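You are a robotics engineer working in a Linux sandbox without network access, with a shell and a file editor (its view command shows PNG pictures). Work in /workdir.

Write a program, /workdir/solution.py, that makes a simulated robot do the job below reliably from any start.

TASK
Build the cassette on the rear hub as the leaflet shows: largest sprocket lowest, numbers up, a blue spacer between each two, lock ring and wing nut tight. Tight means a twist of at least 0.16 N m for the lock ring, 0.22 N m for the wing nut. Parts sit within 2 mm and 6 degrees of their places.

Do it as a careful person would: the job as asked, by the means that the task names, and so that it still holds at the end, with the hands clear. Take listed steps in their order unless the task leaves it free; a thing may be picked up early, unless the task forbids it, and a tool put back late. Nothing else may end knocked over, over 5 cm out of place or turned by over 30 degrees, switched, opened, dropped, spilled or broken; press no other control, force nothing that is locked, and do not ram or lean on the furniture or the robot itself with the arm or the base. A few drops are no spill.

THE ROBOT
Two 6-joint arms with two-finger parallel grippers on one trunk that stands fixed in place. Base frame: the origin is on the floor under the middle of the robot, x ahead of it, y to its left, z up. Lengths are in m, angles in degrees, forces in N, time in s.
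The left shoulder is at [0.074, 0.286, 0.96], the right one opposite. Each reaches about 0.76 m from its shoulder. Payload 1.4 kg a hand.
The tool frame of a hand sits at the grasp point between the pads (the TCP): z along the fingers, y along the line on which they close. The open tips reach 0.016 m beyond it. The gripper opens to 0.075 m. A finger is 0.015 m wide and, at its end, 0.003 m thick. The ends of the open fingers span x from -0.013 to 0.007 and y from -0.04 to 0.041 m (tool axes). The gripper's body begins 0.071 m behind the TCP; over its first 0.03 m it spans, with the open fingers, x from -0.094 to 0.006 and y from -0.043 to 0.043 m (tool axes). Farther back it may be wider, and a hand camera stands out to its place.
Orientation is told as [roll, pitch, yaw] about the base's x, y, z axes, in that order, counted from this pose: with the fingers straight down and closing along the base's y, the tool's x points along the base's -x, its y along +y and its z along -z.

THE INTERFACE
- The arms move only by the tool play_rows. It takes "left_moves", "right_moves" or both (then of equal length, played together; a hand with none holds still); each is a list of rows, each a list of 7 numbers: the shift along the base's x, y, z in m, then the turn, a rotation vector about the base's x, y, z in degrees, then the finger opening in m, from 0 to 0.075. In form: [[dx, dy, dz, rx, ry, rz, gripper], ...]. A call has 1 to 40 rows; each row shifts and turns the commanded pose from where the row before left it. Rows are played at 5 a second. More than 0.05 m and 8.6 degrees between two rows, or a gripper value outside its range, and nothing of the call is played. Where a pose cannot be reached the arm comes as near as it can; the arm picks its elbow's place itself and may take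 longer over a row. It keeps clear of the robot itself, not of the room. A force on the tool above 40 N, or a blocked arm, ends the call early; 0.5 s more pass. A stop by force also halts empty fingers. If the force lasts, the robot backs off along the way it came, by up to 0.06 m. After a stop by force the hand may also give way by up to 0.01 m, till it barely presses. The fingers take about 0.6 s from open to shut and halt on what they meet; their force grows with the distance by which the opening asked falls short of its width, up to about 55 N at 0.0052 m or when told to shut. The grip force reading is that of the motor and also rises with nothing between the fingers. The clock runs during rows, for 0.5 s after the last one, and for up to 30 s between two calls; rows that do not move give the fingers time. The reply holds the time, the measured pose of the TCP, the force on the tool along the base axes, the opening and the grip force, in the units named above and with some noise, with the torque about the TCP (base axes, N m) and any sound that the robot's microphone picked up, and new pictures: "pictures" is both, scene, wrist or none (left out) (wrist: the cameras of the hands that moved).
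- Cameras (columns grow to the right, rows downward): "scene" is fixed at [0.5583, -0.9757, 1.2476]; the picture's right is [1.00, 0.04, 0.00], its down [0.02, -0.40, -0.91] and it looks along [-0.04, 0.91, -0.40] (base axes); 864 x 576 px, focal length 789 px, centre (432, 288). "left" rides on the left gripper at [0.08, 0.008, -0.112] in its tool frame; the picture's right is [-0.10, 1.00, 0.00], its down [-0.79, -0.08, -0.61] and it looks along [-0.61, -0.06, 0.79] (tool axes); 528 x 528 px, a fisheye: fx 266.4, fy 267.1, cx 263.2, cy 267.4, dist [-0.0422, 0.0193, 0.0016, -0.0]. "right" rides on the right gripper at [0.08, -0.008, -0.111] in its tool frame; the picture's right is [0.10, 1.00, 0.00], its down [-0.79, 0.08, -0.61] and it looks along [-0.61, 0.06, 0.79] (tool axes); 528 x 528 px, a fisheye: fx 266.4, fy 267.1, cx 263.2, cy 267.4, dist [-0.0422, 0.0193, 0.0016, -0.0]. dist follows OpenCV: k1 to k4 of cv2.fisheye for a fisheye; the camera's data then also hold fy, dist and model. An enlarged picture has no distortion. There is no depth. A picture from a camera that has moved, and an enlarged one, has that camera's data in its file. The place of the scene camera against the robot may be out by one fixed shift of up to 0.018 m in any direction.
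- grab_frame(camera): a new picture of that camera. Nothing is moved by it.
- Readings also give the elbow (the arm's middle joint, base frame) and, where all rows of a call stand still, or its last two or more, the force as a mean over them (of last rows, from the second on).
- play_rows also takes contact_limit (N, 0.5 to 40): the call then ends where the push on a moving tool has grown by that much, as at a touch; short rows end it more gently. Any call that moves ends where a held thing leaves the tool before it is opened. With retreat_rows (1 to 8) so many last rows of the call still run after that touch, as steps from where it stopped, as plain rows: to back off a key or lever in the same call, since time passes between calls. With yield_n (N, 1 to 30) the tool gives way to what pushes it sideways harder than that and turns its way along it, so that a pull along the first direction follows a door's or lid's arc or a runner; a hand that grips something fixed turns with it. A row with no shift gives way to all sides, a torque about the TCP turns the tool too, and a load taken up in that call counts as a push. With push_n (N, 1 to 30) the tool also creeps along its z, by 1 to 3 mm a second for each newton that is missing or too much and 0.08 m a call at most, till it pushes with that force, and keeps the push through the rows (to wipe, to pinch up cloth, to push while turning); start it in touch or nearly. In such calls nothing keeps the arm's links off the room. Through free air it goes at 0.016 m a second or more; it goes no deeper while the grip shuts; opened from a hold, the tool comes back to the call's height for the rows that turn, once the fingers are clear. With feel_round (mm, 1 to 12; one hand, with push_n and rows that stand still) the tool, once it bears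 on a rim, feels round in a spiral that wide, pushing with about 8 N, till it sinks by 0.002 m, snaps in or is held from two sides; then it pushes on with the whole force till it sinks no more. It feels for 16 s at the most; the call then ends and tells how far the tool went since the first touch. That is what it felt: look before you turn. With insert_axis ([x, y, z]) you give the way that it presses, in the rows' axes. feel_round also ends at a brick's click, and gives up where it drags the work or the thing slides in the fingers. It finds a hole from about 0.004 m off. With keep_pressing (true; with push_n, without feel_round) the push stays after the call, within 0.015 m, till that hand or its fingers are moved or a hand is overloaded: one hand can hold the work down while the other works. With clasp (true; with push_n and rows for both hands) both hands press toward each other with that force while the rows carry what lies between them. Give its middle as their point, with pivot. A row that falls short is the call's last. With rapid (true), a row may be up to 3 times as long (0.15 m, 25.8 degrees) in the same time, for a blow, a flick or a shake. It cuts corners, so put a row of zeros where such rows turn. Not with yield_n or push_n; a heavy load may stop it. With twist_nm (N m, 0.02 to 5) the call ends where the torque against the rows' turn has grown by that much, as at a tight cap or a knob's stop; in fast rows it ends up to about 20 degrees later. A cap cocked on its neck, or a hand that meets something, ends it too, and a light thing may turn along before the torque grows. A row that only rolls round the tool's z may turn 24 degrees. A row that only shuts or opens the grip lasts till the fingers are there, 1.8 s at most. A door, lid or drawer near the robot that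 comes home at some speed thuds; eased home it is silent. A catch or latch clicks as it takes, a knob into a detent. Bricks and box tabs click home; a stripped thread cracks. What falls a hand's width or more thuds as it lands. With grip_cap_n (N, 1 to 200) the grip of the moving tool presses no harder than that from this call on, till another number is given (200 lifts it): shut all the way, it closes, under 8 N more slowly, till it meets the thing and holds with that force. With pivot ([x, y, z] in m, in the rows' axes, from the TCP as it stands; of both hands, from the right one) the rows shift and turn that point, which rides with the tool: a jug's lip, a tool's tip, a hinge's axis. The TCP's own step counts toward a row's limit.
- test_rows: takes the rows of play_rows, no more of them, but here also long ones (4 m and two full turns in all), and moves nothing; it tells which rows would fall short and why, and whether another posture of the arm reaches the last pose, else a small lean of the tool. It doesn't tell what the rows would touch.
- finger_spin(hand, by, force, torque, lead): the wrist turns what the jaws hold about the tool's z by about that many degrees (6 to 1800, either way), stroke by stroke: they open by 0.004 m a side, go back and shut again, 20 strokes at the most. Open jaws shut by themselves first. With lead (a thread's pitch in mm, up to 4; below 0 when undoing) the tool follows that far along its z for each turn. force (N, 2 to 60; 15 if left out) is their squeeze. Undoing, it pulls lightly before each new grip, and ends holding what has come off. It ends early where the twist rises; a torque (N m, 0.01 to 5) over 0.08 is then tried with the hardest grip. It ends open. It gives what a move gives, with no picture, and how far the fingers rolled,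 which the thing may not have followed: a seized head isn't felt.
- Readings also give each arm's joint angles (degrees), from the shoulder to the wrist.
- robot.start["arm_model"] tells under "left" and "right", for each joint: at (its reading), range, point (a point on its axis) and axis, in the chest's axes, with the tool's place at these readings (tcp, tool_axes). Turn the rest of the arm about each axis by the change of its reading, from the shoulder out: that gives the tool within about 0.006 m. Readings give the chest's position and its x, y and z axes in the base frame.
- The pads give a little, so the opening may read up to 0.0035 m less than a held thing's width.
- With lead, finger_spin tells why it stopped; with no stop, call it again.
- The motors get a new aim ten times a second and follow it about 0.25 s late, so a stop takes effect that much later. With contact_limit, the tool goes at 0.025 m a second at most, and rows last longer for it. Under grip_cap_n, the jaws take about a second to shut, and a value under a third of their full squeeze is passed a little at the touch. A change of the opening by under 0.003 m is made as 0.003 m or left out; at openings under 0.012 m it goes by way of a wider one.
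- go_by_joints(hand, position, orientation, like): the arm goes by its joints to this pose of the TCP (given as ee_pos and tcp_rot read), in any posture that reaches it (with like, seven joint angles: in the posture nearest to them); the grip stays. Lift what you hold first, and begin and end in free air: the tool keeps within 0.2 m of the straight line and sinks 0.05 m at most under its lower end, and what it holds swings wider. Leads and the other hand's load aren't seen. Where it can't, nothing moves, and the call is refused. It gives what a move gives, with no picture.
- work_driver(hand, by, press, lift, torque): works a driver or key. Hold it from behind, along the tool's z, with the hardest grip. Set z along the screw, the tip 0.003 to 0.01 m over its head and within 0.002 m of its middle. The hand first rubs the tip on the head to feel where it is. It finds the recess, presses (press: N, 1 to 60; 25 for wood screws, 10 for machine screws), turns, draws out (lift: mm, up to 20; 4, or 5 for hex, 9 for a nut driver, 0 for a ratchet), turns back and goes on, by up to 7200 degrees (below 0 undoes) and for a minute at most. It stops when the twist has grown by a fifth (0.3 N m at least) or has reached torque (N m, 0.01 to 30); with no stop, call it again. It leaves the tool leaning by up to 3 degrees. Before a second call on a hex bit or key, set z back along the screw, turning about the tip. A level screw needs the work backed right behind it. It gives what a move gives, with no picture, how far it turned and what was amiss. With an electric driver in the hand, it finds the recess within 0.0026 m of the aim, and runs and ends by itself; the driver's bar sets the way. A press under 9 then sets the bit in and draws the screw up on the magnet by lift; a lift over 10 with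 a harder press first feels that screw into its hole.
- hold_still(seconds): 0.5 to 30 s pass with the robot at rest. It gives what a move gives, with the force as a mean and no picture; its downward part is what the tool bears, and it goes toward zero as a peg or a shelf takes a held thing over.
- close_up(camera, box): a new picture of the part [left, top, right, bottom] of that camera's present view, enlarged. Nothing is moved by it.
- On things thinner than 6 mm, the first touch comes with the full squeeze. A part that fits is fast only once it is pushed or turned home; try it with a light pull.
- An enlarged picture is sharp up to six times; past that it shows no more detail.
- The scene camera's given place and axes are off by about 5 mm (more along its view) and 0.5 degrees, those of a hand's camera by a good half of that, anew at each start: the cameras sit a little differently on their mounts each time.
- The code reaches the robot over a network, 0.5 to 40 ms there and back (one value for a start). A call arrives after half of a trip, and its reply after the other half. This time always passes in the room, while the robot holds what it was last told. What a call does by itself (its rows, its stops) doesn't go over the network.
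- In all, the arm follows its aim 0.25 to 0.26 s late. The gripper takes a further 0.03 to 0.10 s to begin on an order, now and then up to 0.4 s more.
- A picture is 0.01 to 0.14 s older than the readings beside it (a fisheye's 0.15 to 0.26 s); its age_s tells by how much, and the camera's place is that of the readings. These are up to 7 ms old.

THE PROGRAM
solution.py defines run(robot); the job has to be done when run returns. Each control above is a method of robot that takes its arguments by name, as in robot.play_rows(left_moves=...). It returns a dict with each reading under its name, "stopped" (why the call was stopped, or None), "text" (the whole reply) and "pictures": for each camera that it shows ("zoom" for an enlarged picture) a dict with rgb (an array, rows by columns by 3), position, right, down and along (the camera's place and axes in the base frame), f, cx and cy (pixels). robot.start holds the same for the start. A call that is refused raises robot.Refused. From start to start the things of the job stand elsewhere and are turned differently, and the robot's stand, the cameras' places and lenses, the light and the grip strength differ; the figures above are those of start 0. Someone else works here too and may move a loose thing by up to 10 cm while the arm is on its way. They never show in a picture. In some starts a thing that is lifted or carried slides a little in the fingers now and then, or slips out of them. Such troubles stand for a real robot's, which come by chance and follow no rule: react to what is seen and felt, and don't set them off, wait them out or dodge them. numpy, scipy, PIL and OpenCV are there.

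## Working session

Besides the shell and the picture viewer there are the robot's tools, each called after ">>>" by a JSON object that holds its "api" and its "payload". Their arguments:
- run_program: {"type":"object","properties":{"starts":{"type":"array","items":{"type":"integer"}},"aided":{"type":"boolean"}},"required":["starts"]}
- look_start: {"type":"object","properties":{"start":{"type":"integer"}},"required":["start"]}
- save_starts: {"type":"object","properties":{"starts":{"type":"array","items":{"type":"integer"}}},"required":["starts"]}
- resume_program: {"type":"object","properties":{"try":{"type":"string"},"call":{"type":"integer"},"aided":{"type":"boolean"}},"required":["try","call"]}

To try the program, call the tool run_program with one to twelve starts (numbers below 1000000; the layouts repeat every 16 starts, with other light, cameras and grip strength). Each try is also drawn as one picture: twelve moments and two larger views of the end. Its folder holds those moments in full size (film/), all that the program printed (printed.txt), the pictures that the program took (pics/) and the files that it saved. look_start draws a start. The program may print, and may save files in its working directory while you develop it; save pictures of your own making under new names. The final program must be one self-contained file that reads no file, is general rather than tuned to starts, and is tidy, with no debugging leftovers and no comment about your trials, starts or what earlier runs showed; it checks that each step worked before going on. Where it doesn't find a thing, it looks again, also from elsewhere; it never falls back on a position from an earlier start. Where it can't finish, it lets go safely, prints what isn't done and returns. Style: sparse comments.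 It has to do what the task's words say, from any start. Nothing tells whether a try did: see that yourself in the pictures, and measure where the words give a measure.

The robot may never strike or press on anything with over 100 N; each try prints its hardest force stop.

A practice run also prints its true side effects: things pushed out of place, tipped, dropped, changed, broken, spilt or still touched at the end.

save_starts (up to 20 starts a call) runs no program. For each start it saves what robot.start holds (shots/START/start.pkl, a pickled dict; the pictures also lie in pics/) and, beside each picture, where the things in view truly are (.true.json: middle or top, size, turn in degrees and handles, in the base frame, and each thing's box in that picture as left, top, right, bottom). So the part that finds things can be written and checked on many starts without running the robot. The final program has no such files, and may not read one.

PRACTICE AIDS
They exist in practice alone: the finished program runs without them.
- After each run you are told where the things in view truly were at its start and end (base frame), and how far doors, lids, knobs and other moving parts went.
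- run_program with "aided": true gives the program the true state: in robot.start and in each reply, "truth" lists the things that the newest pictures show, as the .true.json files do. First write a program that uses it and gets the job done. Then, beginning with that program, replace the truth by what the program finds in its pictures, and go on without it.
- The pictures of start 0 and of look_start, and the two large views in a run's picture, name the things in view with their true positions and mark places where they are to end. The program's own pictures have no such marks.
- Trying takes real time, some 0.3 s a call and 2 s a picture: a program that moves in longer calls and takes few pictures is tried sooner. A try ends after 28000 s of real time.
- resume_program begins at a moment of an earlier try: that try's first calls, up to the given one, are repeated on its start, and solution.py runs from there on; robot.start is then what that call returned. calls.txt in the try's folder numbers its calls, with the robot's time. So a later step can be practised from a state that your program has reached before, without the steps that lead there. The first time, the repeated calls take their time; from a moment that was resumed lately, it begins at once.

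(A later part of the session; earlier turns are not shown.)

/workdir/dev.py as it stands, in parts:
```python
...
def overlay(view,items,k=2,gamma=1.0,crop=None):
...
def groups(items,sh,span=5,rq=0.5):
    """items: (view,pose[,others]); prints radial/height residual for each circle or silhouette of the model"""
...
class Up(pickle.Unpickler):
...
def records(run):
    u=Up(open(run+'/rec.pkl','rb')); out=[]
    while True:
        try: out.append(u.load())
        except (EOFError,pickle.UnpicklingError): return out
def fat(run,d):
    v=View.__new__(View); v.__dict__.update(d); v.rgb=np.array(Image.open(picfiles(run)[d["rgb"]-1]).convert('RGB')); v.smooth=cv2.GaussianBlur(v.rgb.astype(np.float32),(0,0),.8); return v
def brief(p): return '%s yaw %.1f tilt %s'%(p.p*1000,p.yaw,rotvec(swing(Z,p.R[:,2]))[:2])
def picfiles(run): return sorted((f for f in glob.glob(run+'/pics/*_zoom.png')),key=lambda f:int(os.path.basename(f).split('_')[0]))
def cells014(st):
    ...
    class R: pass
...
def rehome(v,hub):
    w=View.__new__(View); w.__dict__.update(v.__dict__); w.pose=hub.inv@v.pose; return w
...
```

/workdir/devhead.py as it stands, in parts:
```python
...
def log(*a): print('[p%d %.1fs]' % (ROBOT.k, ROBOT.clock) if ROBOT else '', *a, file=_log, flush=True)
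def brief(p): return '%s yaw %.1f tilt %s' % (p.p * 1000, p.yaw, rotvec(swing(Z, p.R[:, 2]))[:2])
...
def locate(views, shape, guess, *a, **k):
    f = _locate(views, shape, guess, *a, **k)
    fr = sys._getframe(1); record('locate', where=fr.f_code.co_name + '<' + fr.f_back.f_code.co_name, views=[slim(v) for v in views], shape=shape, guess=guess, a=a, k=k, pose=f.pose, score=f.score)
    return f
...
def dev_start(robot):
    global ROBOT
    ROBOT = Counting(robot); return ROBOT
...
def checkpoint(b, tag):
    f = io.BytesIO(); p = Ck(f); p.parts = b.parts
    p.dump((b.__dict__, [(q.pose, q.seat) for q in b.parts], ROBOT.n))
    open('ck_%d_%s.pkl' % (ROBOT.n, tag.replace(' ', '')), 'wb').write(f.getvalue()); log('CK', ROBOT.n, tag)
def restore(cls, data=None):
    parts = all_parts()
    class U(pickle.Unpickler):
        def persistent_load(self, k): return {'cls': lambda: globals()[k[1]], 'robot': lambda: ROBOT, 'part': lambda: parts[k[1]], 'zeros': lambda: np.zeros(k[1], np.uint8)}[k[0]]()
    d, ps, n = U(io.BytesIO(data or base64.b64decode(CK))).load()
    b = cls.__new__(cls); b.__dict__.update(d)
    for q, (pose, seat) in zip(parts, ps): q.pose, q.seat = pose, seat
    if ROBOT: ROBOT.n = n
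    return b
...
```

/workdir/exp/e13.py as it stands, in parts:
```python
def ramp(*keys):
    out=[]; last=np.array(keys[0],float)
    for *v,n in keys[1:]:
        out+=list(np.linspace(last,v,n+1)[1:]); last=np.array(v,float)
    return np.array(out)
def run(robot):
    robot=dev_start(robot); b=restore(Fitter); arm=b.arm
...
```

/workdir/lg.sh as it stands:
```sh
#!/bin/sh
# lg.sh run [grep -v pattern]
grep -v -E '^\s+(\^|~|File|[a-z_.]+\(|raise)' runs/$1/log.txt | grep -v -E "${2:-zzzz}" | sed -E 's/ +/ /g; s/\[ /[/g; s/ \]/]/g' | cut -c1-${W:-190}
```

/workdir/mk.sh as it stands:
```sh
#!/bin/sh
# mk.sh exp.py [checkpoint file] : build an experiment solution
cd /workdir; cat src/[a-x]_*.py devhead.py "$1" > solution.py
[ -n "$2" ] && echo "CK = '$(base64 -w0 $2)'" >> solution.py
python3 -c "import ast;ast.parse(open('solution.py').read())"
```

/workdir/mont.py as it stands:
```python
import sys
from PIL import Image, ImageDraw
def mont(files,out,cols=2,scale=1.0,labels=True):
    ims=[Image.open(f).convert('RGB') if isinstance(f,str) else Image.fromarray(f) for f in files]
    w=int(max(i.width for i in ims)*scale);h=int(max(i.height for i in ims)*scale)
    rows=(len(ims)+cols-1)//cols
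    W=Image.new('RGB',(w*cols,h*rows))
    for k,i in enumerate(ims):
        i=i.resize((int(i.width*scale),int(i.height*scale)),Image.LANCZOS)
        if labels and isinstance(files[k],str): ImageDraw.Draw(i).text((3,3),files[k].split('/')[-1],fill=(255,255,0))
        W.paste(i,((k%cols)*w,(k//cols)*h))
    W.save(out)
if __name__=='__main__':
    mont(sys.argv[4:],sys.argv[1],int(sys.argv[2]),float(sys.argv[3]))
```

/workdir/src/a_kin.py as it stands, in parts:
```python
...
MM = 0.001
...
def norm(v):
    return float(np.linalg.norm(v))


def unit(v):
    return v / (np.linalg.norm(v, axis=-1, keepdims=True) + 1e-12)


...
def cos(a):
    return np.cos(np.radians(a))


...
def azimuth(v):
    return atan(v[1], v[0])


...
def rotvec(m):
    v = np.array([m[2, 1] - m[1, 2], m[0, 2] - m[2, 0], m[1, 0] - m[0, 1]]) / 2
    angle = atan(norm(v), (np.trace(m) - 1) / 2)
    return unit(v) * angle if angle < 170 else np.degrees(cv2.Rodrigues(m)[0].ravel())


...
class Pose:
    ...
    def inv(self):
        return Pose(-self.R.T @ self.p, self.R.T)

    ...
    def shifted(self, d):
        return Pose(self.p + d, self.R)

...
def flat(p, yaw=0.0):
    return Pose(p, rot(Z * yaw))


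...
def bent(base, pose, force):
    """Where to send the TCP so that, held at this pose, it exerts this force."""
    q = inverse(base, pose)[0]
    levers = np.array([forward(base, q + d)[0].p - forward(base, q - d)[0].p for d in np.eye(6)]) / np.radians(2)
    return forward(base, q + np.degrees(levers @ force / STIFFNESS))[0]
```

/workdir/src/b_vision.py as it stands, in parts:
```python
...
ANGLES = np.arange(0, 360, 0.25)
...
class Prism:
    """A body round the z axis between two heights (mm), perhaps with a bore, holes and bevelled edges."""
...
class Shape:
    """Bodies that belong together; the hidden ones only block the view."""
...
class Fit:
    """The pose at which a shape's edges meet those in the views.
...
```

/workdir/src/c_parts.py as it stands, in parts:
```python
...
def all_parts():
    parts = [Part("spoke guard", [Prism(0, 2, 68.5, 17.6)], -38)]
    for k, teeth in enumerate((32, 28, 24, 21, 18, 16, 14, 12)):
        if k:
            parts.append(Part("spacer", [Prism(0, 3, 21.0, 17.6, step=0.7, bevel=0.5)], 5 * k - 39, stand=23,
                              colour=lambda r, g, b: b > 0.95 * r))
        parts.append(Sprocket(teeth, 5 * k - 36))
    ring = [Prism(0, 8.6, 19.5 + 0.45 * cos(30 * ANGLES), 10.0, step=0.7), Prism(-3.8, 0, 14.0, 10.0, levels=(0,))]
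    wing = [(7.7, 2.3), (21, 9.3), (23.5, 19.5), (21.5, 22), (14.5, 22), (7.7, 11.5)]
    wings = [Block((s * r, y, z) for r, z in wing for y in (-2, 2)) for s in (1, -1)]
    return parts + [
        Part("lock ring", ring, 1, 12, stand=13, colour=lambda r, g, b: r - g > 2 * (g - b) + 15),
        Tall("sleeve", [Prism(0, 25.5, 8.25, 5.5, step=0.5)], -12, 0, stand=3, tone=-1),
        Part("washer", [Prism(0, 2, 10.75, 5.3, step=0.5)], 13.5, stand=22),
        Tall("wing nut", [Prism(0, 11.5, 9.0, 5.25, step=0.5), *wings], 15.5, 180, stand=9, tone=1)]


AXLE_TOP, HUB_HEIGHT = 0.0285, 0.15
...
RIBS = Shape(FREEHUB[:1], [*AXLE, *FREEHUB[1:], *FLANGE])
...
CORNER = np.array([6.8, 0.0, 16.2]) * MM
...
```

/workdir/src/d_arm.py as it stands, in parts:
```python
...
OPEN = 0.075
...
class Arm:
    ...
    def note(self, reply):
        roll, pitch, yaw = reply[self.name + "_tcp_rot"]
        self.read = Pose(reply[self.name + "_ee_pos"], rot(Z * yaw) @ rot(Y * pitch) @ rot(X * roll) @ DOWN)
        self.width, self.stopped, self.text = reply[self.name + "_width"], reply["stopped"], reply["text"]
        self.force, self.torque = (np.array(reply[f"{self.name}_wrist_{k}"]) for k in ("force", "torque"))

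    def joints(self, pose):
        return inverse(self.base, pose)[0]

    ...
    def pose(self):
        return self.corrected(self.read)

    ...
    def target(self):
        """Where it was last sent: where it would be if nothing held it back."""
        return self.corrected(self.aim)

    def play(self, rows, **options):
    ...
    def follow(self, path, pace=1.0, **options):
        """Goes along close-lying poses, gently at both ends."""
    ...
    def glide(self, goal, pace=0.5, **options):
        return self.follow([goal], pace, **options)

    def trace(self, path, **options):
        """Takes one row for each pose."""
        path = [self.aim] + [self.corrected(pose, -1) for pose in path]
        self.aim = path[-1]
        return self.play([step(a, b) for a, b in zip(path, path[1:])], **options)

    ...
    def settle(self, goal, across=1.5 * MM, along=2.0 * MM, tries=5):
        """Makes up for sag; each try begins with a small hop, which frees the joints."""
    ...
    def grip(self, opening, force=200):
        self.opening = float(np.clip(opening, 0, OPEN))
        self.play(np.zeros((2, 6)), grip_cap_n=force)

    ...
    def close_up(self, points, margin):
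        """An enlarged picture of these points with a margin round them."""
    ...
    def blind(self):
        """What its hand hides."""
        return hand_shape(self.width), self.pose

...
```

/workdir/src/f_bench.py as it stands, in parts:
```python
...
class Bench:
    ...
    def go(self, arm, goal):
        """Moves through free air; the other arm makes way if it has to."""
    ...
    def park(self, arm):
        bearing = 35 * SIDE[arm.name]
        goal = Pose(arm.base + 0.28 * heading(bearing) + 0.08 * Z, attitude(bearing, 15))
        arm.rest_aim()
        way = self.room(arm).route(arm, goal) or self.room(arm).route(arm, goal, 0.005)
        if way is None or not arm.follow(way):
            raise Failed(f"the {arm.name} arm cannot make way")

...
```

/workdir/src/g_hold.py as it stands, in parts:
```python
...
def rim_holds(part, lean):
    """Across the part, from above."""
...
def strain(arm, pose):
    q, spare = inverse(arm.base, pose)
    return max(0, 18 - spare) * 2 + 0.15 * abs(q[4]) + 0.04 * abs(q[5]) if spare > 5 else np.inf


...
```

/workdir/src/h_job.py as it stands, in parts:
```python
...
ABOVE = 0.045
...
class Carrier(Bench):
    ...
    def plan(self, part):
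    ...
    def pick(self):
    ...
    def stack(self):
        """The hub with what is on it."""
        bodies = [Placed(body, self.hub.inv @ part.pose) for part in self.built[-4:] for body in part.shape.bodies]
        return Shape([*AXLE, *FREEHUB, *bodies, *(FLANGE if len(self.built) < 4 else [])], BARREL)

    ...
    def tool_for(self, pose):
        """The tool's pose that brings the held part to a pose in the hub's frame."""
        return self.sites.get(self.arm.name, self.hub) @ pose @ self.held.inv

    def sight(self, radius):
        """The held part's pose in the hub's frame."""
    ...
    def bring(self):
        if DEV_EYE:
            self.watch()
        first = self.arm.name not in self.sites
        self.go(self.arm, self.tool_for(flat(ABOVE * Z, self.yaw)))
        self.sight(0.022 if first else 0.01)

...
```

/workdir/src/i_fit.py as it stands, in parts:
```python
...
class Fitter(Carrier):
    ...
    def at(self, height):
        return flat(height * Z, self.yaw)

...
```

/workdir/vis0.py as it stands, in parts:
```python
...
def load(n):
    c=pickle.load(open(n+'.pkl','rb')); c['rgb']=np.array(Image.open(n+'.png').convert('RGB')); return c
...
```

```bash
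cd /workdir && cat > /tmp/f.py <<'EOF'
from dev import *
run='runs/027_start2'; R=[r for r in records(run) if r['tag']=='locate' and r['shape'].radius>.03]
for r in R:
    tool=r['a'][2][0][1]; c=r['pose'].inv@tool; print(r['views'][0]['rgb'],'%.2f'%r['score'],(c@CORNER)*1e3,'lean %.1f'%np.degrees(np.arccos(-c.R[2,2])),'fwd',unit(c.R[:2,2]))
F=picfiles(run)
ims=[cv2.resize((255*(np.array(Image.open(F[k]).convert('RGB'))/255.)**.6).astype(np.uint8)[::-1,::-1].copy(),(520,520),interpolation=cv2.INTER_AREA) for k in (2,4,5)]
mont(ims,'/tmp/m.png',3,1)
EOF
python3 - < /tmp/f.py; tail -8 runs/027_start2/calls.txt
```

```text
1 0.87 [ 0.18  1.96 -0.91] lean 49.2 fwd [0.64 0.77]
2 0.81 [ 0.09  1.91 -0.9 ] lean 51.2 fwd [0.64 0.77]
3 0.89 [ 0.34  2.1  -1.02] lean 50.2 fwd [0.64 0.77]
4 0.86 [ 0.27  2.08 -1.05] lean 51.1 fwd [0.64 0.77]
5 0.86 [ 0.18  1.97 -1.05] lean 49.4 fwd [0.64 0.77]
6 0.24 [-0.09  0.1  -4.77] lean 49.2 fwd [0.64 0.77]
6 0.24 [ 1.07  1.74 -3.18] lean 61.4 fwd [0.65 0.76]
120 107.0 s close_up
121 108.3 s play_rows
122 109.4 s play_rows
123 111.3 s play_rows
124 113.2 s play_rows
125 115.9 s play_rows
126 116.6 s play_rows
127 116.7 s close_up
```

View /tmp/m.png

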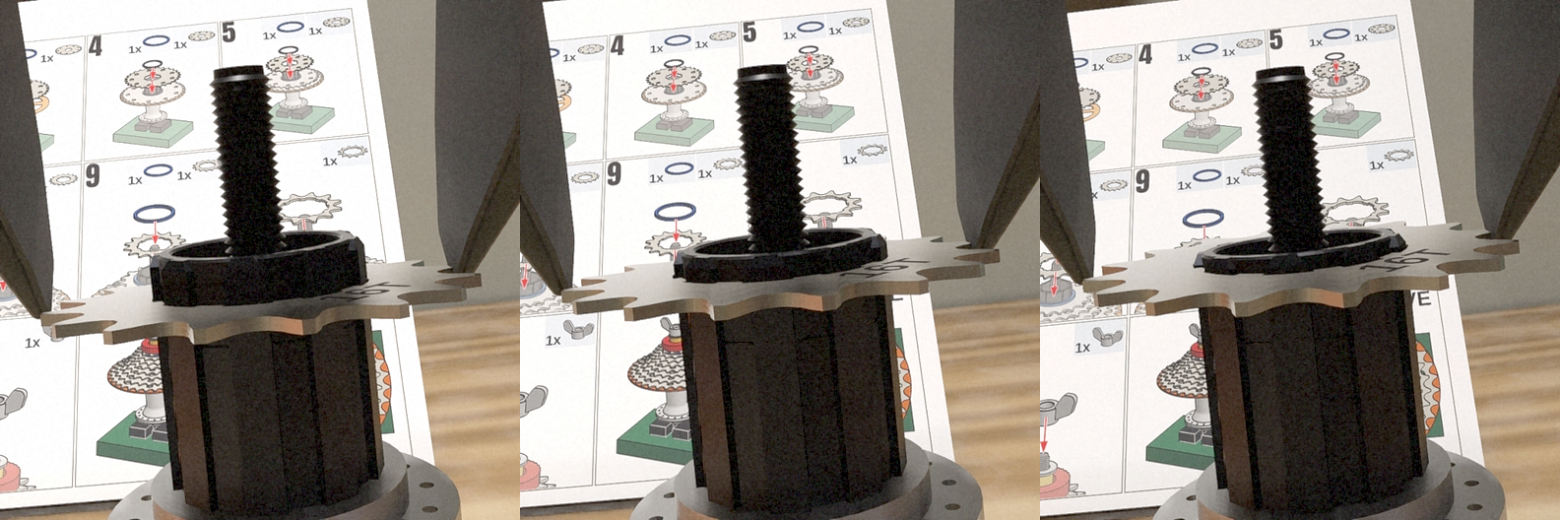

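```bash
cd /workdir
python3 - <<'EOF'
s=open('dev.py').read()
s=s.replace("sorted((f for f in glob.glob(run+'/pics/*_zoom.png')),","sorted((f for f in glob.glob(run+'/pics/*_zoom.png') if not os.path.basename(f).startswith('000_')),")
s+='''
def pics(run,ks,S=500,g=.6,cols=3,flip=True):
    F=picfiles(run); ims=[]
    for k in ks:
        im=(255*(np.array(Image.open(F[k-1 if k>0 else k]).convert('RGB'))/255.)**g).astype(np.uint8)
        im=cv2.resize((im[::-1,::-1] if flip else im).copy(),(S,S),interpolation=cv2.INTER_AREA); cv2.putText(im,'p%d'%k,(4,16),0,.55,(255,255,0),2); ims.append(im)
    mont(ims,'/tmp/m.png',min(cols,len(ims)),1)
'''
open('dev.py','w').write(s)
s=open('devhead.py').read()
s+='''def ramp(*keys):
    out=[]; last=np.array(keys[0],float)
    for *v,n in keys[1:]:
        out+=list(np.linspace(last,v,n+1)[1:]); last=np.array(v,float)
    return np.array(out)
'''
open('devhead.py','w').write(s)
EOF
ls runs/027_start2/pics | head -4
cat > exp/e14.py <<'EOF'
def run(robot):
    robot=dev_start(robot); b=restore(Fitter)
    def brf(r,n): return ' | '.join(l for l in r['text'].split('\n') if not l.startswith(('left_','right_','chest','clock')))[:400]
    try:
        for p,seat in ((b.parts[16],3.8*MM),(b.parts[19],26*MM)):
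            b.plan(p); arm=b.arm; log('=====',p.name,arm.name,'lean %.0f'%np.degrees(np.arccos(-b.hold.tool.R[2,2])),'yaw',b.yaw)
            b.pick(); b.bring(); checkpoint(b,'brought')
            for k in range(5):
                arm.settle(b.tool_for(b.at(seat+6*MM)),.7*MM,3*MM)
                if norm(b.sight(4*MM).p[:2])<1*MM: break
            R=b.sites[arm.name].R
            arm.trace([bent(arm.base,b.tool_for(b.at(z*MM+seat)),-f*Z) for z,f in ramp((6,0),(-1,0,4),(-1,1.5,4))])
            r=b.sight(5*MM); checkpoint(b,'set')
            arm.trace([bent(arm.base,b.tool_for(Pose(r.p*Z,r.R)),-f*Z) for f in (1,.5,0)])
            arm.grip(b.hold.opening); arm.load=np.zeros((0,3)); arm.glide(arm.target.shifted(.04*Z))
            b.held=arm.pose.inv@b.sites[arm.name]@r; r=b.sight(6*MM)
            b.park(arm); arm=b.arm=b.arms['left']
            hold=min(rim_holds(p,0),key=lambda h:strain(arm,b.hub@r@h.tool)); arm.grip(hold.opening)
            b.go(arm,(b.sites.get('left',b.hub)@r@hold.tool).shifted(.04*Z))
            v=arm.close_up(b.hub.p,.05); f=locate([v],b.stack(),[b.sites.get('left',b.hub)],.02,(2,2,2),[arm.blind(),(p.shape,b.hub@r)],tries=5); b.sites['left']=f.pose; log('site',f.score)
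            for k in range(6):
                b.held=arm.pose.inv@b.sites['left']@r; r=b.sight(5*MM)
                arm.settle(b.sites['left']@Pose(r.p*Z,r.R)@hold.tool,1*MM,1*MM)
                if k==0: checkpoint(b,'grip')
                rep=robot.finger_spin(hand='left',by=360,lead=1.0 if 'lock' in p.name else 1.5,torque=0.25); arm.note(rep); arm.aim=arm.read; arm.still=False; arm.opening=min(OPEN,arm.width)
                log('SPIN',brf(rep,'left'),arm.force,arm.torque,arm.width)
                arm.grip(hold.opening); arm.glide(arm.target.shifted(.01*Z)); 
                hold=min(rim_holds(p,0),key=lambda h:strain(arm,b.hub@r@h.tool)); b.go(arm,(b.sites['left']@r@hold.tool).shifted(.02*Z))
            break
    except Exception: log(traceback.format_exc())
EOF
./mk.sh exp/e14.py runs/022_start7/ck_84_survey.pkl
```

```text
102_zoom.json
102_zoom.png
109_zoom.json
109_zoom.png
```

>>> {"api": "resume_program", "payload": {"try": "022_start7", "call": 84}}

```text
start 7: the program ran to its end; ended at 222 s after 77 calls; force stops 0; side effects: none; picture: runs/028_start7/film.png
truly, at the start (base frame, m): rear hub middle [0.39, 0.15, 0.829], turned -90.0 degrees; spoke guard middle [0.429, 0.489, 0.762], turned -99.0 degrees; thirty-two tooth sprocket middle [0.406, 0.331, 0.762], turned -99.0 degrees; spacer middle [0.424, -0.062, 0.764], turned -92.0 degrees; twenty-eight tooth sprocket middle [0.272, 0.517, 0.762], turned -99.0 degrees; spacer middle [0.421, -0.142, 0.764], turned -92.0 degrees; twenty-four tooth sprocket middle [0.241, 0.355, 0.762], turned -99.0 degrees; spacer middle [0.327, 0.026, 0.764], turned -92.0 degrees; twenty-one tooth sprocket middle [0.509, 0.009, 0.762], turned -92.0 degrees; spacer middle [0.349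, -0.045, 0.764], turned -92.0 degrees; eighteen tooth sprocket middle [0.506, -0.221, 0.762], turned -92.0 degrees; spacer middle [0.355, -0.115, 0.764], turned -92.0 degrees; sixteen tooth sprocket middle [0.512, -0.109, 0.762], turned -92.0 degrees; spacer middle [0.34, -0.184, 0.764], turned -92.0 degrees; fourteen tooth sprocket middle [0.403, 0.022, 0.762], turned -92.0 degrees; spacer middle [0.278, -0.027, 0.764], turned -92.0 degrees
truly, at the end (base frame, m): rear hub middle [0.389, 0.15, 0.829], turned -90.0 degrees; spoke guard middle [0.429, 0.489, 0.762], turned -99.0 degrees; thirty-two tooth sprocket middle [0.406, 0.331, 0.762], turned -99.0 degrees; spacer middle [0.424, -0.062, 0.764], turned -92.0 degrees; twenty-eight tooth sprocket middle [0.272, 0.517, 0.762], turned -99.0 degrees; spacer middle [0.421, -0.142, 0.764], turned -92.0 degrees; twenty-four tooth sprocket middle [0.241, 0.355, 0.762], turned -99.0 degrees; spacer middle [0.327, 0.026, 0.764], turned -92.0 degrees; twenty-one tooth sprocket middle [0.509, 0.009, 0.762], turned -92.0 degrees; spacer middle [0.349, -0.045, 0.764], turned -92.0 degrees; eighteen tooth sprocket middle [0.506, -0.221, 0.762], turned -92.0 degrees; spacer middle [0.355, -0.115, 0.764], turned -92.0 degrees; sixteen tooth sprocket middle [0.512, -0.109, 0.762], turned -92.0 degrees; spacer middle [0.34, -0.184, 0.764], turned -92.0 degrees; fourteen tooth sprocket middle [0.403, 0.022, 0.762], turned -92.0 degrees; spacer middle [0.278, -0.027, 0.764], turned -92.0 degrees
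```

```bash
cd /workdir && W=420 ./lg.sh 028_start7 'settle' | sed -E 's/ slip \[.*//'
```

```text
[p0 0.0s] ===== lock ring left lean 0 yaw 280
[p2 57.5s] close 0.66 [-0.12 -0.33 -1.6] yaw -0.0 tilt [-0.3 0.32]
[p3 65.8s] held 0.71 [-0.05 1.28 0.82] yaw 0.1 tilt [0.83 -0.44] w 40.0 corner [-5.23 -4.78 2.05]
[p4 74.5s] own 0.78 0.83 [0.29 -2.05 44.62] yaw -80.1 tilt [1.16 0.31]
[p4 74.5s] CK 102 brought
[p5 86.7s] own 0.72 0.79 [-2.01 2.12 10.34] yaw -77.2 tilt [0.19 0.13]
[p6 97.2s] own 0.70 0.75 [-1.91 2.2 10.45] yaw -79.8 tilt [0.15 0.05]
[p7 107.7s] own 0.71 0.76 [-1.64 1.97 10.54] yaw -79.8 tilt [0.17 0.12]
[p8 118.3s] own 0.70 0.72 [-1.57 1.87 10.46] yaw -80.1 tilt [0.15 0.07]
[p9 128.8s] own 0.70 0.76 [-1.6 1.86 10.51] yaw -79.6 tilt [0.21 0.1]
[p10 131.9s] own 0.70 0.77 [-1.58 1.85 10.61] yaw -79.6 tilt [0.63 -0.1]
[p10 131.9s] CK 141 set
[p11 136.9s] own 0.75 0.87 [-1.24 1.63 11.32] yaw -79.4 tilt [0.24 0.16]
[p12 150.2s] site 0.6784468461037613
[p13 150.2s] own 0.79 0.79 [-2.16 -1.71 12.06] yaw -79.4 tilt [-0.09 0.15]
[p13 156.0s] CK 157 grip
[p13 217.9s] SPIN fingers rolled: 63.0 | strokes: 4 [1.1 -1.2 -0.5] [-0.01 0.01 0.04] 0.0748
[p13 222.0s] Traceback (most recent call last):
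 hold=min(rim_holds(p,0),key=lambda h:strain(arm,b.hub@r@h.tool)); b.go(arm,(b.sites['left']@r@hold.tool).shifted(.02*Z))
<run_path>.Failed: the left arm has no clear way
```

```bash
cd /workdir && ls runs/028_start7/pics | head -3; python3 - <<'EOF'
from dev import *
pics('runs/028_start7',[3,4,10,11,13],520)
EOF
```

```text
093_zoom.json
093_zoom.png
098_zoom.json
```

View /tmp/m.png

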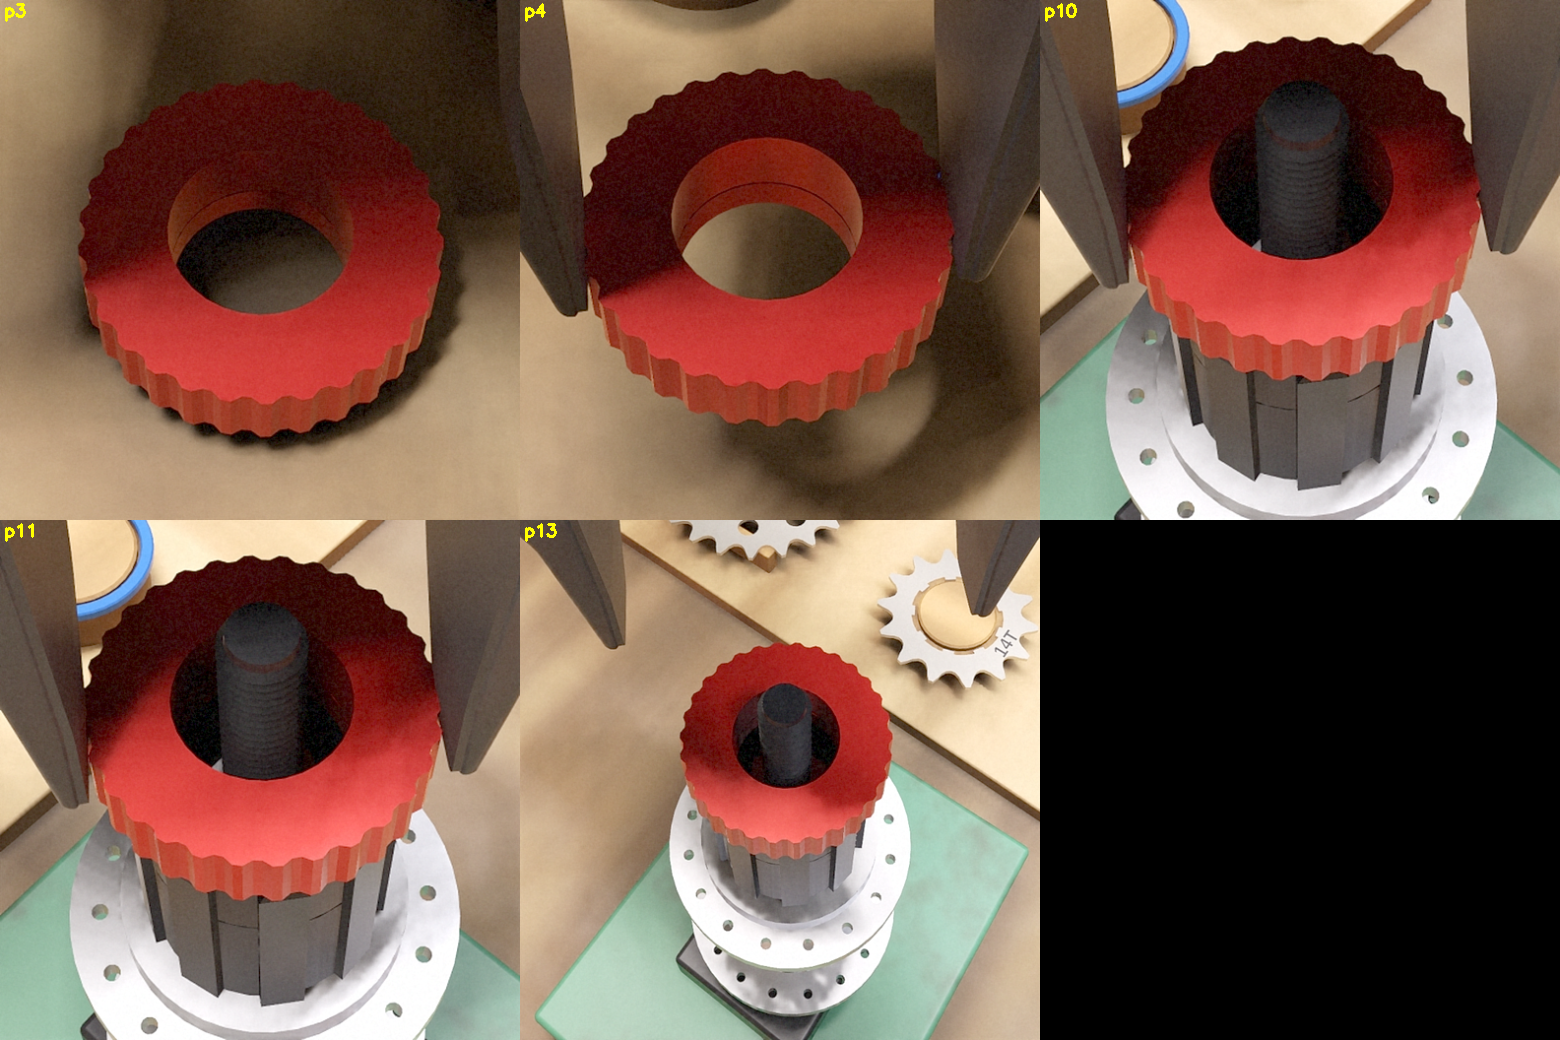

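```bash
cd /workdir && ls runs/028_start7/pics/*.png | sed 's/.*\///' | tr '\n' ' '; grep close_up runs/028_start7/calls.txt | awk '{printf "%s ",$1}' | tail -c 80; echo; python3 - <<'EOF'
from dev import *
R=[r for r in records('runs/028_start7') if r['tag']=='locate']
print([(r['views'][0]['rgb'],round(r['views'][0]['focal'][0])) for r in R][:6]); print([round(json.load(open(f[:-3]+'json'))['f']) for f in picfiles('runs/028_start7')][:6])
EOF
```

```text
093_zoom.png 098_zoom.png 102_zoom.png 110_zoom.png 115_zoom.png 125_zoom.png 134_zoom.png 142_zoom.png 151_zoom.png 159_zoom.png 163_zoom.png 169_zoom.png 176_zoom.png 177_zoom.png  70 71 72 76 77 78 79 80 83 84 88 91 98 102 110 117 124 131 138 141 147 153 154 
[(1, 787), (2, 1445), (3, 1371), (4, 730), (4, 730), (5, 1303)]
[778, 787, 1445, 1371, 730, 1303]
```

```bash
cd /workdir && sed -i "s/    if ROBOT: ROBOT.n = n/    if ROBOT: ROBOT.n = n; ROBOT.k = int('zoom' in (ROBOT.start.get('pictures') or {})); ROBOT.clock = ROBOT.start.get('clock', 0)/" devhead.py && mkdir -p /tmp/x && mv runs/028_start7/pics/093_zoom.* /tmp/x/ && cat > /tmp/f.py <<'EOF'
from dev import *
run='runs/028_start7'
R=[r for r in records(run) if r['tag']=='locate' and r['where'].startswith('sight')]
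def get(k):
    a=[r for r in R if r['views'][0]['rgb']==k]; own,hub=a[0],a[-1]
    return rehome(fat(run,own['views'][0]),hub['pose']),hub['pose'].inv@own['pose']
(v1,p1),(v2,p2)=get(11),get(13)
rays=[unit(p.p-v.pose.p) for v,p in((v1,p1),(v2,p2))]; I=[np.eye(3)-np.outer(r,r) for r in rays]; p=np.linalg.solve(I[0]+I[1],I[0]@p1.p+I[1]@p2.p)
print('tri',p*1e3,[norm(p-v.pose.p)/norm(q.p-v.pose.p) for v,q in((v1,p1),(v2,p2))],norm(I[0]@(p1.p-p))*1e3)
s=1.045
sh=Shape([Prism(0,8.6*s,(19.5+.45*cos(30*ANGLES))*s,10.0*s,step=.7),Prism(-3.8*s,0,14*s,10*s,levels=(0,))])
f=Fit([v1,v2],sh,Pose(p,p1.R),[2*MM]*3+[2,2,2],spans=(8,5,3,2)); print(f.score,brief(f.pose),f.swell)
groups([(v1,f.pose),(v2,f.pose)],sh,rq=1.5)
mont([overlay(v,[(sh,f.pose)],3,.6,600) for v in(v1,v2)],'/tmp/m.png',2,1)
EOF
python3 - < /tmp/f.py
```

```text
tri [ 0.03 -0.04  5.6 ] [1.038772348419018, 1.0377090553873891] 0.014393144030423837
0.6067776946926263 [ 0.01 -0.05  5.53] yaw -79.4 tilt [0.26 0.85] -1.0445608783052025
(np.float64(-3.97), 10.5) n 88 seen 0.30 dr -0.05 dz -0.21
(np.float64(0.0), 10.5) n 94 seen 0.23 dr -0.01 dz 0.08
(np.float64(0.0), 19.5) n 47 seen 0.91 dr -0.11 dz -0.02
(np.float64(0.0), 21.0) n 85 seen 0.81 dr -0.21 dz -0.08
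(999, 10.5) n 186 seen 0.83 dr 0.03 dz -0.13
(999, 19.5) n 160 seen 0.81 dr -0.06 dz -0.11
(999, 21.0) n 290 seen 0.73 dr -0.18 dz -0.12
```

```bash
cd /workdir && python3 - <<'EOF'
s=open('src/c_parts.py').read()
s=s.replace("ring = [Prism(0, 8.6, 19.5 + 0.45 * cos(30 * ANGLES), 10.0, step=0.7), Prism(-3.8, 0, 14.0, 10.0, levels=(0,))]",
"ring = [Prism(0, 8.9, 20.2 + 0.42 * cos(30 * ANGLES), 10.45, step=0.7), Prism(-4.2, 0, 14.0, 10.45, levels=(0,))]")
open('src/c_parts.py','w').write(s)
EOF
cat > exp/e15.py <<'EOF'
def run(robot):
    robot=dev_start(robot); b=restore(Fitter); arm=b.arm; p=b.part
    try:
        z=5.5*MM
        holds=[h for h in rim_holds(p,0)]
        def T(h,z,a=0): return (b.sites['left']@flat(z*Z)@h.tool).turned(Z*a,b.sites['left'].p)
        h=min(holds,key=lambda h:abs(arm.joints(T(h,z))[5]+70)); log(arm.joints(T(h,z)),arm.joints(T(h,z,-140)))
        arm.grip(h.opening); a0=azimuth((T(h,z).R@arm.pose.R.T)[:,0]); yaw=-79.4
        arm.follow([T(h,z,-a0*t) for t in np.linspace(1,0,12)])
        tight=0
        for k in range(16):
            b.held=arm.pose.inv@b.sites['left']@flat(z*Z,yaw); 
            v=arm.close_up(b.sites['left'].p,.03); hub=locate([v],b.stack(),[b.sites['left']],.006,(1,1,1),[arm.blind(),(p.shape,arm.pose@b.held)],tries=5).pose; b.sites['left']=hub
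            f=locate([v],p.shape,p.turned(hub@flat(z*Z)),3*MM,(2,2,4),[arm.blind(),(b.stack(),hub)]); r=hub.inv@f.pose; z=r.p[2]; yaw=r.yaw
            log('RING %.2f'%f.score,brief(r),'hubyaw %.1f'%hub.yaw)
            if tight>1: break
            arm.settle(T(h,z),1.2*MM,1.5*MM); arm.grip(0,20); R0=arm.read.R; t0=arm.torque
            if tight==0:
                ok=arm.trace([T(h,z-a/360*MM,-a) for a in np.arange(7,141,7)],twist_nm=.15)
                turned=rotvec(arm.read.R@R0.T)[2]; log('   turned %.1f'%turned,'w %.1f'%(arm.width*1e3),t0,arm.torque,arm.force)
                if not ok: tight=1
            else:
                tight=2
                for a in range(1,13):
                    arm.trace([T(h,z,-a*1.0)]*2); turned=rotvec(arm.read.R@R0.T)[2]; log('   cmd',a,'turned %.1f'%turned,arm.torque)
            arm.grip(h.opening); arm.follow([T(h,z,turned*t) for t in np.linspace(1,0,12)],1.4)
    except Exception: log(traceback.format_exc())
EOF
./mk.sh exp/e15.py runs/028_start7/ck_157_grip.pkl
```

```text
(no output)
```

>>> {"api": "resume_program", "payload": {"try": "028_start7", "call": 157}}

```text
start 7: the program ran to its end; ended at 390 s after 122 calls; force stops 0; side effects: none; picture: runs/029_start7/film.png
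truly, at the start (base frame, m): rear hub middle [0.39, 0.15, 0.829], turned -90.0 degrees; spoke guard middle [0.429, 0.489, 0.762], turned -99.0 degrees; thirty-two tooth sprocket middle [0.406, 0.331, 0.762], turned -99.0 degrees; spacer middle [0.424, -0.062, 0.764], turned -92.0 degrees; twenty-eight tooth sprocket middle [0.272, 0.517, 0.762], turned -99.0 degrees; spacer middle [0.421, -0.142, 0.764], turned -92.0 degrees; twenty-four tooth sprocket middle [0.241, 0.355, 0.762], turned -99.0 degrees; spacer middle [0.327, 0.026, 0.764], turned -92.0 degrees; twenty-one tooth sprocket middle [0.509, 0.009, 0.762], turned -92.0 degrees; spacer middle [0.349, -0.045, 0.764], turned -92.0 degrees; eighteen tooth sprocket middle [0.506, -0.221, 0.762], turned -92.0 degrees; spacer middle [0.355, -0.115, 0.764], turned -92.0 degrees; sixteen tooth sprocket middle [0.512, -0.109, 0.762], turned -92.0 degrees; spacer middle [0.34, -0.184, 0.764], turned -92.0 degrees; fourteen tooth sprocket middle [0.403, 0.022, 0.762], turned -92.0 degrees; spacer middle [0.278, -0.027, 0.764], turned -92.0 degrees
truly, at the end (base frame, m): rear hub middle [0.389, 0.15, 0.829], turned -90.0 degrees; spoke guard middle [0.429, 0.489, 0.762], turned -99.0 degrees; thirty-two tooth sprocket middle [0.406, 0.331, 0.762], turned -99.0 degrees; spacer middle [0.424, -0.062, 0.764], turned -92.0 degrees; twenty-eight tooth sprocket middle [0.272, 0.517, 0.762], turned -99.0 degrees; spacer middle [0.421, -0.142, 0.764], turned -92.0 degrees; twenty-four tooth sprocket middle [0.241, 0.355, 0.762], turned -99.0 degrees; spacer middle [0.327, 0.026, 0.764], turned -92.0 degrees; twenty-one tooth sprocket middle [0.509, 0.009, 0.762], turned -92.0 degrees; spacer middle [0.349, -0.045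, 0.764], turned -92.0 degrees; eighteen tooth sprocket middle [0.506, -0.221, 0.762], turned -92.0 degrees; spacer middle [0.355, -0.115, 0.764], turned -92.0 degrees; sixteen tooth sprocket middle [0.512, -0.109, 0.762], turned -92.0 degrees; spacer middle [0.34, -0.184, 0.764], turned -92.0 degrees; fourteen tooth sprocket middle [0.403, 0.022, 0.762], turned -92.0 degrees; spacer middle [0.278, -0.027, 0.764], turned -92.0 degrees
```

```bash
cd /workdir && W=200 ./lg.sh 029_start7 'settle'
```

```text
[p0 156.2s] [-17.98 25.2 88.67 66.35 -0.23 -66.91] [-30.91 26.13 87.32 66.61 0.32 60.17]
[p1 162.2s] RING 0.86 [-0.01 0.04 5.47] yaw 8.1 tilt [-0.12 -0.12] hubyaw -91.0
[p1 179.4s] turned -139.6 w 40.0 [-0.04 -0.04 0.14] [-0.12 0.16 -0.05] [-2.7 2.3 1.6]
[p2 186.2s] RING 0.88 [0.02 0.04 5.08] yaw 1.8 tilt [-0.16 -0.12] hubyaw -91.0
[p2 199.6s] turned -139.3 w 38.6 [0.03 0.1 -0.01] [-0.04 0.22 0.06] [3.8 -3.2 4.1]
[p3 206.7s] RING 0.87 [0.01 0.06 4.64] yaw -1.0 tilt [-0.12 -0.12] hubyaw -91.0
[p3 218.3s] turned -139.5 w 38.3 [0.03 0.04 -0.11] [-0.09 0.17 0.08] [4. -1. 3.3]
[p4 225.4s] RING 0.89 [0. 0.04 4.28] yaw 2.3 tilt [-0.18 -0.14] hubyaw -90.9
[p4 240.9s] turned -139.2 w 38.6 [-0.1 0. 0.08] [0.06 0.06 0.15] [7.1 -5.1 3.]
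[p5 247.1s] RING 0.89 [0.02 0.03 3.88] yaw 4.6 tilt [-0.15 -0.08] hubyaw -90.9
[p5 259.2s] turned -139.3 w 38.6 [-0.06 0.03 -0.01] [0.06 0.01 0.13] [4.7 -4.3 1.5]
[p6 266.2s] RING 0.90 [0.01 0.04 3.43] yaw -6.3 tilt [-0.13 -0.11] hubyaw -91.0
[p6 274.4s] turned -139.4 w 39.4 [0.03 0.03 0.02] [0.04 -0.08 0.11] [0.4 -0.9 -0.1]
[p7 281.4s] RING 0.90 [-0.01 0.07 2.96] yaw -2.8 tilt [-0.13 -0.1] hubyaw -91.0
[p7 288.2s] turned -139.6 w 40.0 [0. 0. 0.08] [-0.09 0.09 0.03] [-1.6 2.2 -0.7]
[p8 294.4s] RING 0.89 [0.02 0.03 2.62] yaw 1.2 tilt [-0.11 -0.12] hubyaw -90.9
[p8 307.9s] turned -139.4 w 40.0 [-0.05 -0.05 -0.09] [0.09 0.03 0.11] [7.2 -5. 2.6]
[p9 314.7s] RING 0.96 [0.06 -0.02 2.29] yaw 5.8 tilt [-0.17 -0.12] hubyaw -91.0
[p9 327.6s] turned -139.7 w 40.0 [0.03 0.04 0.07] [-0.09 0.16 0.] [5. -3.2 2.1]
[p10 333.7s] RING 0.92 [0.01 0.04 1.77] yaw -0.9 tilt [-0.12 -0.12] hubyaw -90.9
[p10 348.6s] turned -140.1 w 39.4 [0.04 0.07 -0.07] [-0.04 0.1 -0.04] [1. 0.4 0.3]
[p11 355.5s] RING 0.92 [0.03 0.01 1.42] yaw 7.3 tilt [-0.1 -0.11] hubyaw -90.9
[p11 366.9s] STOPPED play_rows stopped in row 6 (left hand): the torque grew by the amount asked; the commanded pose is now the measured one
[p11 366.9s] turned -34.8 w 38.3 [-0.08 0.08 -0.01] [-0.06 0.03 0.03] [7.6 -2.6 1.8]
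[p12 370.2s] RING 0.92 [0.04 0. 1.36] yaw -2.4 tilt [-0.11 -0.16] hubyaw -90.9
[p12 375.9s] cmd 1 turned -0.2 [0.02 -0.05 0.1]
[p12 376.8s] cmd 2 turned -0.6 [0.01 0.02 0.18]
[p12 377.8s] cmd 3 turned -1.4 [0.06 -0.11 0.31]
[p12 379.3s] cmd 4 turned -2.4 [0.03 -0.03 0.22]
[p12 380.3s] cmd 5 turned -2.9 [0.18 0.12 0.35]
[p12 381.2s] cmd 6 turned -4.2 [-0.02 -0.04 0.22]
[p12 382.3s] cmd 7 turned -4.9 [0.28 0.15 0.34]
[p12 383.3s] cmd 8 turned -6.2 [0.1 0.08 0.17]
[p12 384.2s] cmd 9 turned -6.9 [0.13 0.09 0.26]
[p12 385.1s] cmd 10 turned -8.0 [-0.04 -0.03 0.31]
[p12 386.0s] cmd 11 turned -8.7 [0.19 0.13 0.29]
[p12 387.0s] cmd 12 turned -9.7 [0.06 0.09 0.28]
[p13 389.7s] RING 0.92 [0.05 -0. 1.34] yaw 1.5 tilt [-0.11 -0.17] hubyaw -90.9
```

```bash
cd /workdir
cat > src/i_fit.py <<'EOF'


# ---------------------------------------------------------------- putting a part on the hub

def ramp(first, *legs):
    """Rows of numbers that run from one set to the next; a leg ends with its count of rows."""
    rows = [first]
    for *values, count in legs:
        rows += list(np.linspace(rows[-1], values, count + 1)[1:])
    return rows[1:]


class Fitter(Carrier):
    def at(self, height):
        return flat(height * Z, self.yaw)

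    def hook(self, mouth, tilt):
        """Dips the near side of the bore past what begins at this height, draws it up to that and levels it."""
        arm, hub = self.arm, self.sites[self.arm.name]
        out = unit(hub.R.T @ (hub.p - arm.base) * [1, 1, 0])

        def tool(back, height, share, pull, press):
            pose = self.at(mouth + height * MM).shifted(-back * MM * out).turned(share * tilt * np.cross(out, Z))
            return bent(arm.base, self.tool_for(pose), hub.R @ (pull * out - press * Z))

        arm.settle(tool(3.5, 6, 1, 0, 0), 1.2 * MM, 3 * MM)
        arm.trace([tool(*row) for row in ramp(
            (3.5, 5, 1, 0, 0), (3.5, 0, 1, 0, 0, 2), (3.5, 0, 1, 0, 2, 3), (0, 0, 1, 0, 2, 3), (0, 0, 1, 2, 2, 3),
            (0, -1, 0.4, 2, 2, 4), (0, -2, 0, 1.5, 2, 3), (0, -6, 0, 0, 1, 4))])
        return self.sight(6 * MM)

    def let_go(self):
        arm = self.arm
        arm.grip(self.hold.opening)
        arm.load = np.zeros((0, 3))
        arm.glide(arm.target.shifted(Z * (self.tool_for(self.at(ABOVE)).p[2] - arm.target.p[2])), 0.4)

    def seated(self):
        arm, part, stack = self.arm, self.part, self.stack()
        hub = self.sites[arm.name]
        view = arm.close_up(np.vstack([hub @ self.at(part.seat) @ part.hull, hub @ (AXLE_TOP * Z)]), 6 * MM)
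        hub = locate([view], stack, [hub], 4 * MM, [0.5] * 3, [arm.blind(), (part.shape, hub @ self.at(part.seat))]).pose
        fit = locate([view], part.shape, [hub @ self.at(part.seat)], 3 * MM, (2, 2, 3 if part.period else 0.01),
                     [arm.blind(), (stack, hub)])
        found = hub.inv @ fit.pose
        log('seated?', '%.2f' % fit.score, brief(found), 'seat', part.seat * 1000)
        return fit.score > 0.4 and abs(found.p[2] - part.seat) < 1.8 * MM and found.tilt < 4
EOF
python3 - <<'EOF'
s=open('/workdir/devhead.py').read(); s=s[:s.index('def ramp(')]; open('/workdir/devhead.py','w').write(s)
EOF
cat > exp/e16.py <<'EOF'
def run(robot):
    robot=dev_start(robot); b=restore(Fitter); arm=b.arm; p=b.part
    try:
        arm.note(robot.start); arm.aim=arm.read; z=1.35*MM
        def look():
            v=arm.close_up(b.sites['left'].p,.035); hub=locate([v],b.stack(),[b.sites['left']],.008,(1,1,3),[arm.blind(),(p.shape,b.sites['left']@flat(z*Z))],tries=5).pose; b.sites['left']=hub
            f=locate([v],p.shape,p.turned(hub@flat(z*Z)),3*MM,(2,2,4),[arm.blind(),(b.stack(),hub)]); r=hub.inv@f.pose
            log('RING %.2f'%f.score,brief(r),'hubyaw %.1f'%hub.yaw); return r
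        look()
        def T(h,a=0): return (b.sites['left']@flat(z*Z)@h.tool).turned(Z*a,b.sites['left'].p)
        h=min(rim_holds(p,0),key=lambda h:abs(arm.joints(T(h))[5]+70))
        arm.settle(T(h),1.2*MM,1.5*MM); arm.grip(0,30); R0=arm.read.R; last=0
        for a in (3,6,10,15,20,25,30,35,40,50,60,70,80):
            arm.trace([T(h,-x) for x in np.linspace(last,a,5)[1:]]); last=a; arm.play(np.zeros((3,6)))
            log('   cmd',a,'lag %.1f'%(a+rotvec(arm.read.R@R0.T)[2]),arm.torque,arm.force,'w %.1f'%(arm.width*1e3))
            if a in(20,40,60,80): r=look()
        arm.grip(h.opening); arm.glide(arm.target.shifted(.05*Z)); p.pose=b.hub@r; b.built.append(p)
        for p,mouth in ((b.parts[17],AXLE_TOP),(b.parts[18],AXLE_TOP)):
            b.plan(p); arm=b.arm; log('=====',p.name,arm.name,'lean %.0f'%np.degrees(np.arccos(-b.hold.tool.R[2,2])),'yaw',b.yaw)
            b.pick(); b.bring(); checkpoint(b,p.name)
            for k in range(3):
                r=b.hook(mouth,7)
                if r.p[2]<mouth-3*MM: break
                arm.glide(b.tool_for(b.at(mouth+8*MM)),.3)
            arm.glide(b.tool_for(b.at(max(p.seat+4*MM,0))),.15); b.sight(5*MM); b.let_go(); b.seated()
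            arm.glide(arm.target.turned(Z*-70*np.sign(arm.joints(arm.target)[5]+.01)*-1,b.hub.p)); b.seated()
            p.pose=b.hub@b.at(p.seat); b.built.append(p)
    except Exception: log(traceback.format_exc())
EOF
./mk.sh exp/e16.py runs/028_start7/ck_157_grip.pkl; tail -2 runs/029_start7/calls.txt
```

```text
278 389.7 s play_rows
279 389.8 s close_up
```

>>> {"api": "resume_program", "payload": {"try": "029_start7", "call": 279}}

```text
start 7: the program ran to its end; ended at 523 s after 109 calls; force stops 0; side effects: none; picture: runs/030_start7/film.png
truly, at the start (base frame, m): rear hub middle [0.39, 0.15, 0.829], turned -90.0 degrees; spoke guard middle [0.429, 0.489, 0.762], turned -99.0 degrees; thirty-two tooth sprocket middle [0.406, 0.331, 0.762], turned -99.0 degrees; spacer middle [0.424, -0.062, 0.764], turned -92.0 degrees; twenty-eight tooth sprocket middle [0.272, 0.517, 0.762], turned -99.0 degrees; spacer middle [0.421, -0.142, 0.764], turned -92.0 degrees; twenty-four tooth sprocket middle [0.241, 0.355, 0.762], turned -99.0 degrees; spacer middle [0.327, 0.026, 0.764], turned -92.0 degrees; twenty-one tooth sprocket middle [0.509, 0.009, 0.762], turned -92.0 degrees; spacer middle [0.349, -0.045, 0.764], turned -92.0 degrees; eighteen tooth sprocket middle [0.506, -0.221, 0.762], turned -92.0 degrees; spacer middle [0.355, -0.115, 0.764], turned -92.0 degrees; sixteen tooth sprocket middle [0.512, -0.109, 0.762], turned -92.0 degrees; spacer middle [0.34, -0.184, 0.764], turned -92.0 degrees; fourteen tooth sprocket middle [0.403, 0.022, 0.762], turned -92.0 degrees; spacer middle [0.278, -0.027, 0.764], turned -92.0 degrees
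truly, at the end (base frame, m): rear hub middle [0.389, 0.15, 0.829], turned -90.0 degrees; spoke guard middle [0.429, 0.489, 0.762], turned -99.0 degrees; thirty-two tooth sprocket middle [0.406, 0.331, 0.762], turned -99.0 degrees; spacer middle [0.424, -0.062, 0.764], turned -92.0 degrees; twenty-eight tooth sprocket middle [0.272, 0.517, 0.762], turned -99.0 degrees; spacer middle [0.421, -0.142, 0.764], turned -92.0 degrees; twenty-four tooth sprocket middle [0.241, 0.355, 0.762], turned -99.0 degrees; spacer middle [0.327, 0.026, 0.764], turned -92.0 degrees; twenty-one tooth sprocket middle [0.509, 0.009, 0.762], turned -92.0 degrees; spacer middle [0.349, -0.045, 0.764], turned -92.0 degrees; eighteen tooth sprocket middle [0.506, -0.221, 0.762], turned -92.0 degrees; spacer middle [0.355, -0.115, 0.764], turned -92.0 degrees; sixteen tooth sprocket middle [0.512, -0.109, 0.762], turned -92.0 degrees; spacer middle [0.34, -0.184, 0.764], turned -92.0 degrees; fourteen tooth sprocket middle [0.403, 0.022, 0.762], turned -92.0 degrees; spacer middle [0.278, -0.027, 0.764], turned -92.0 degrees
```

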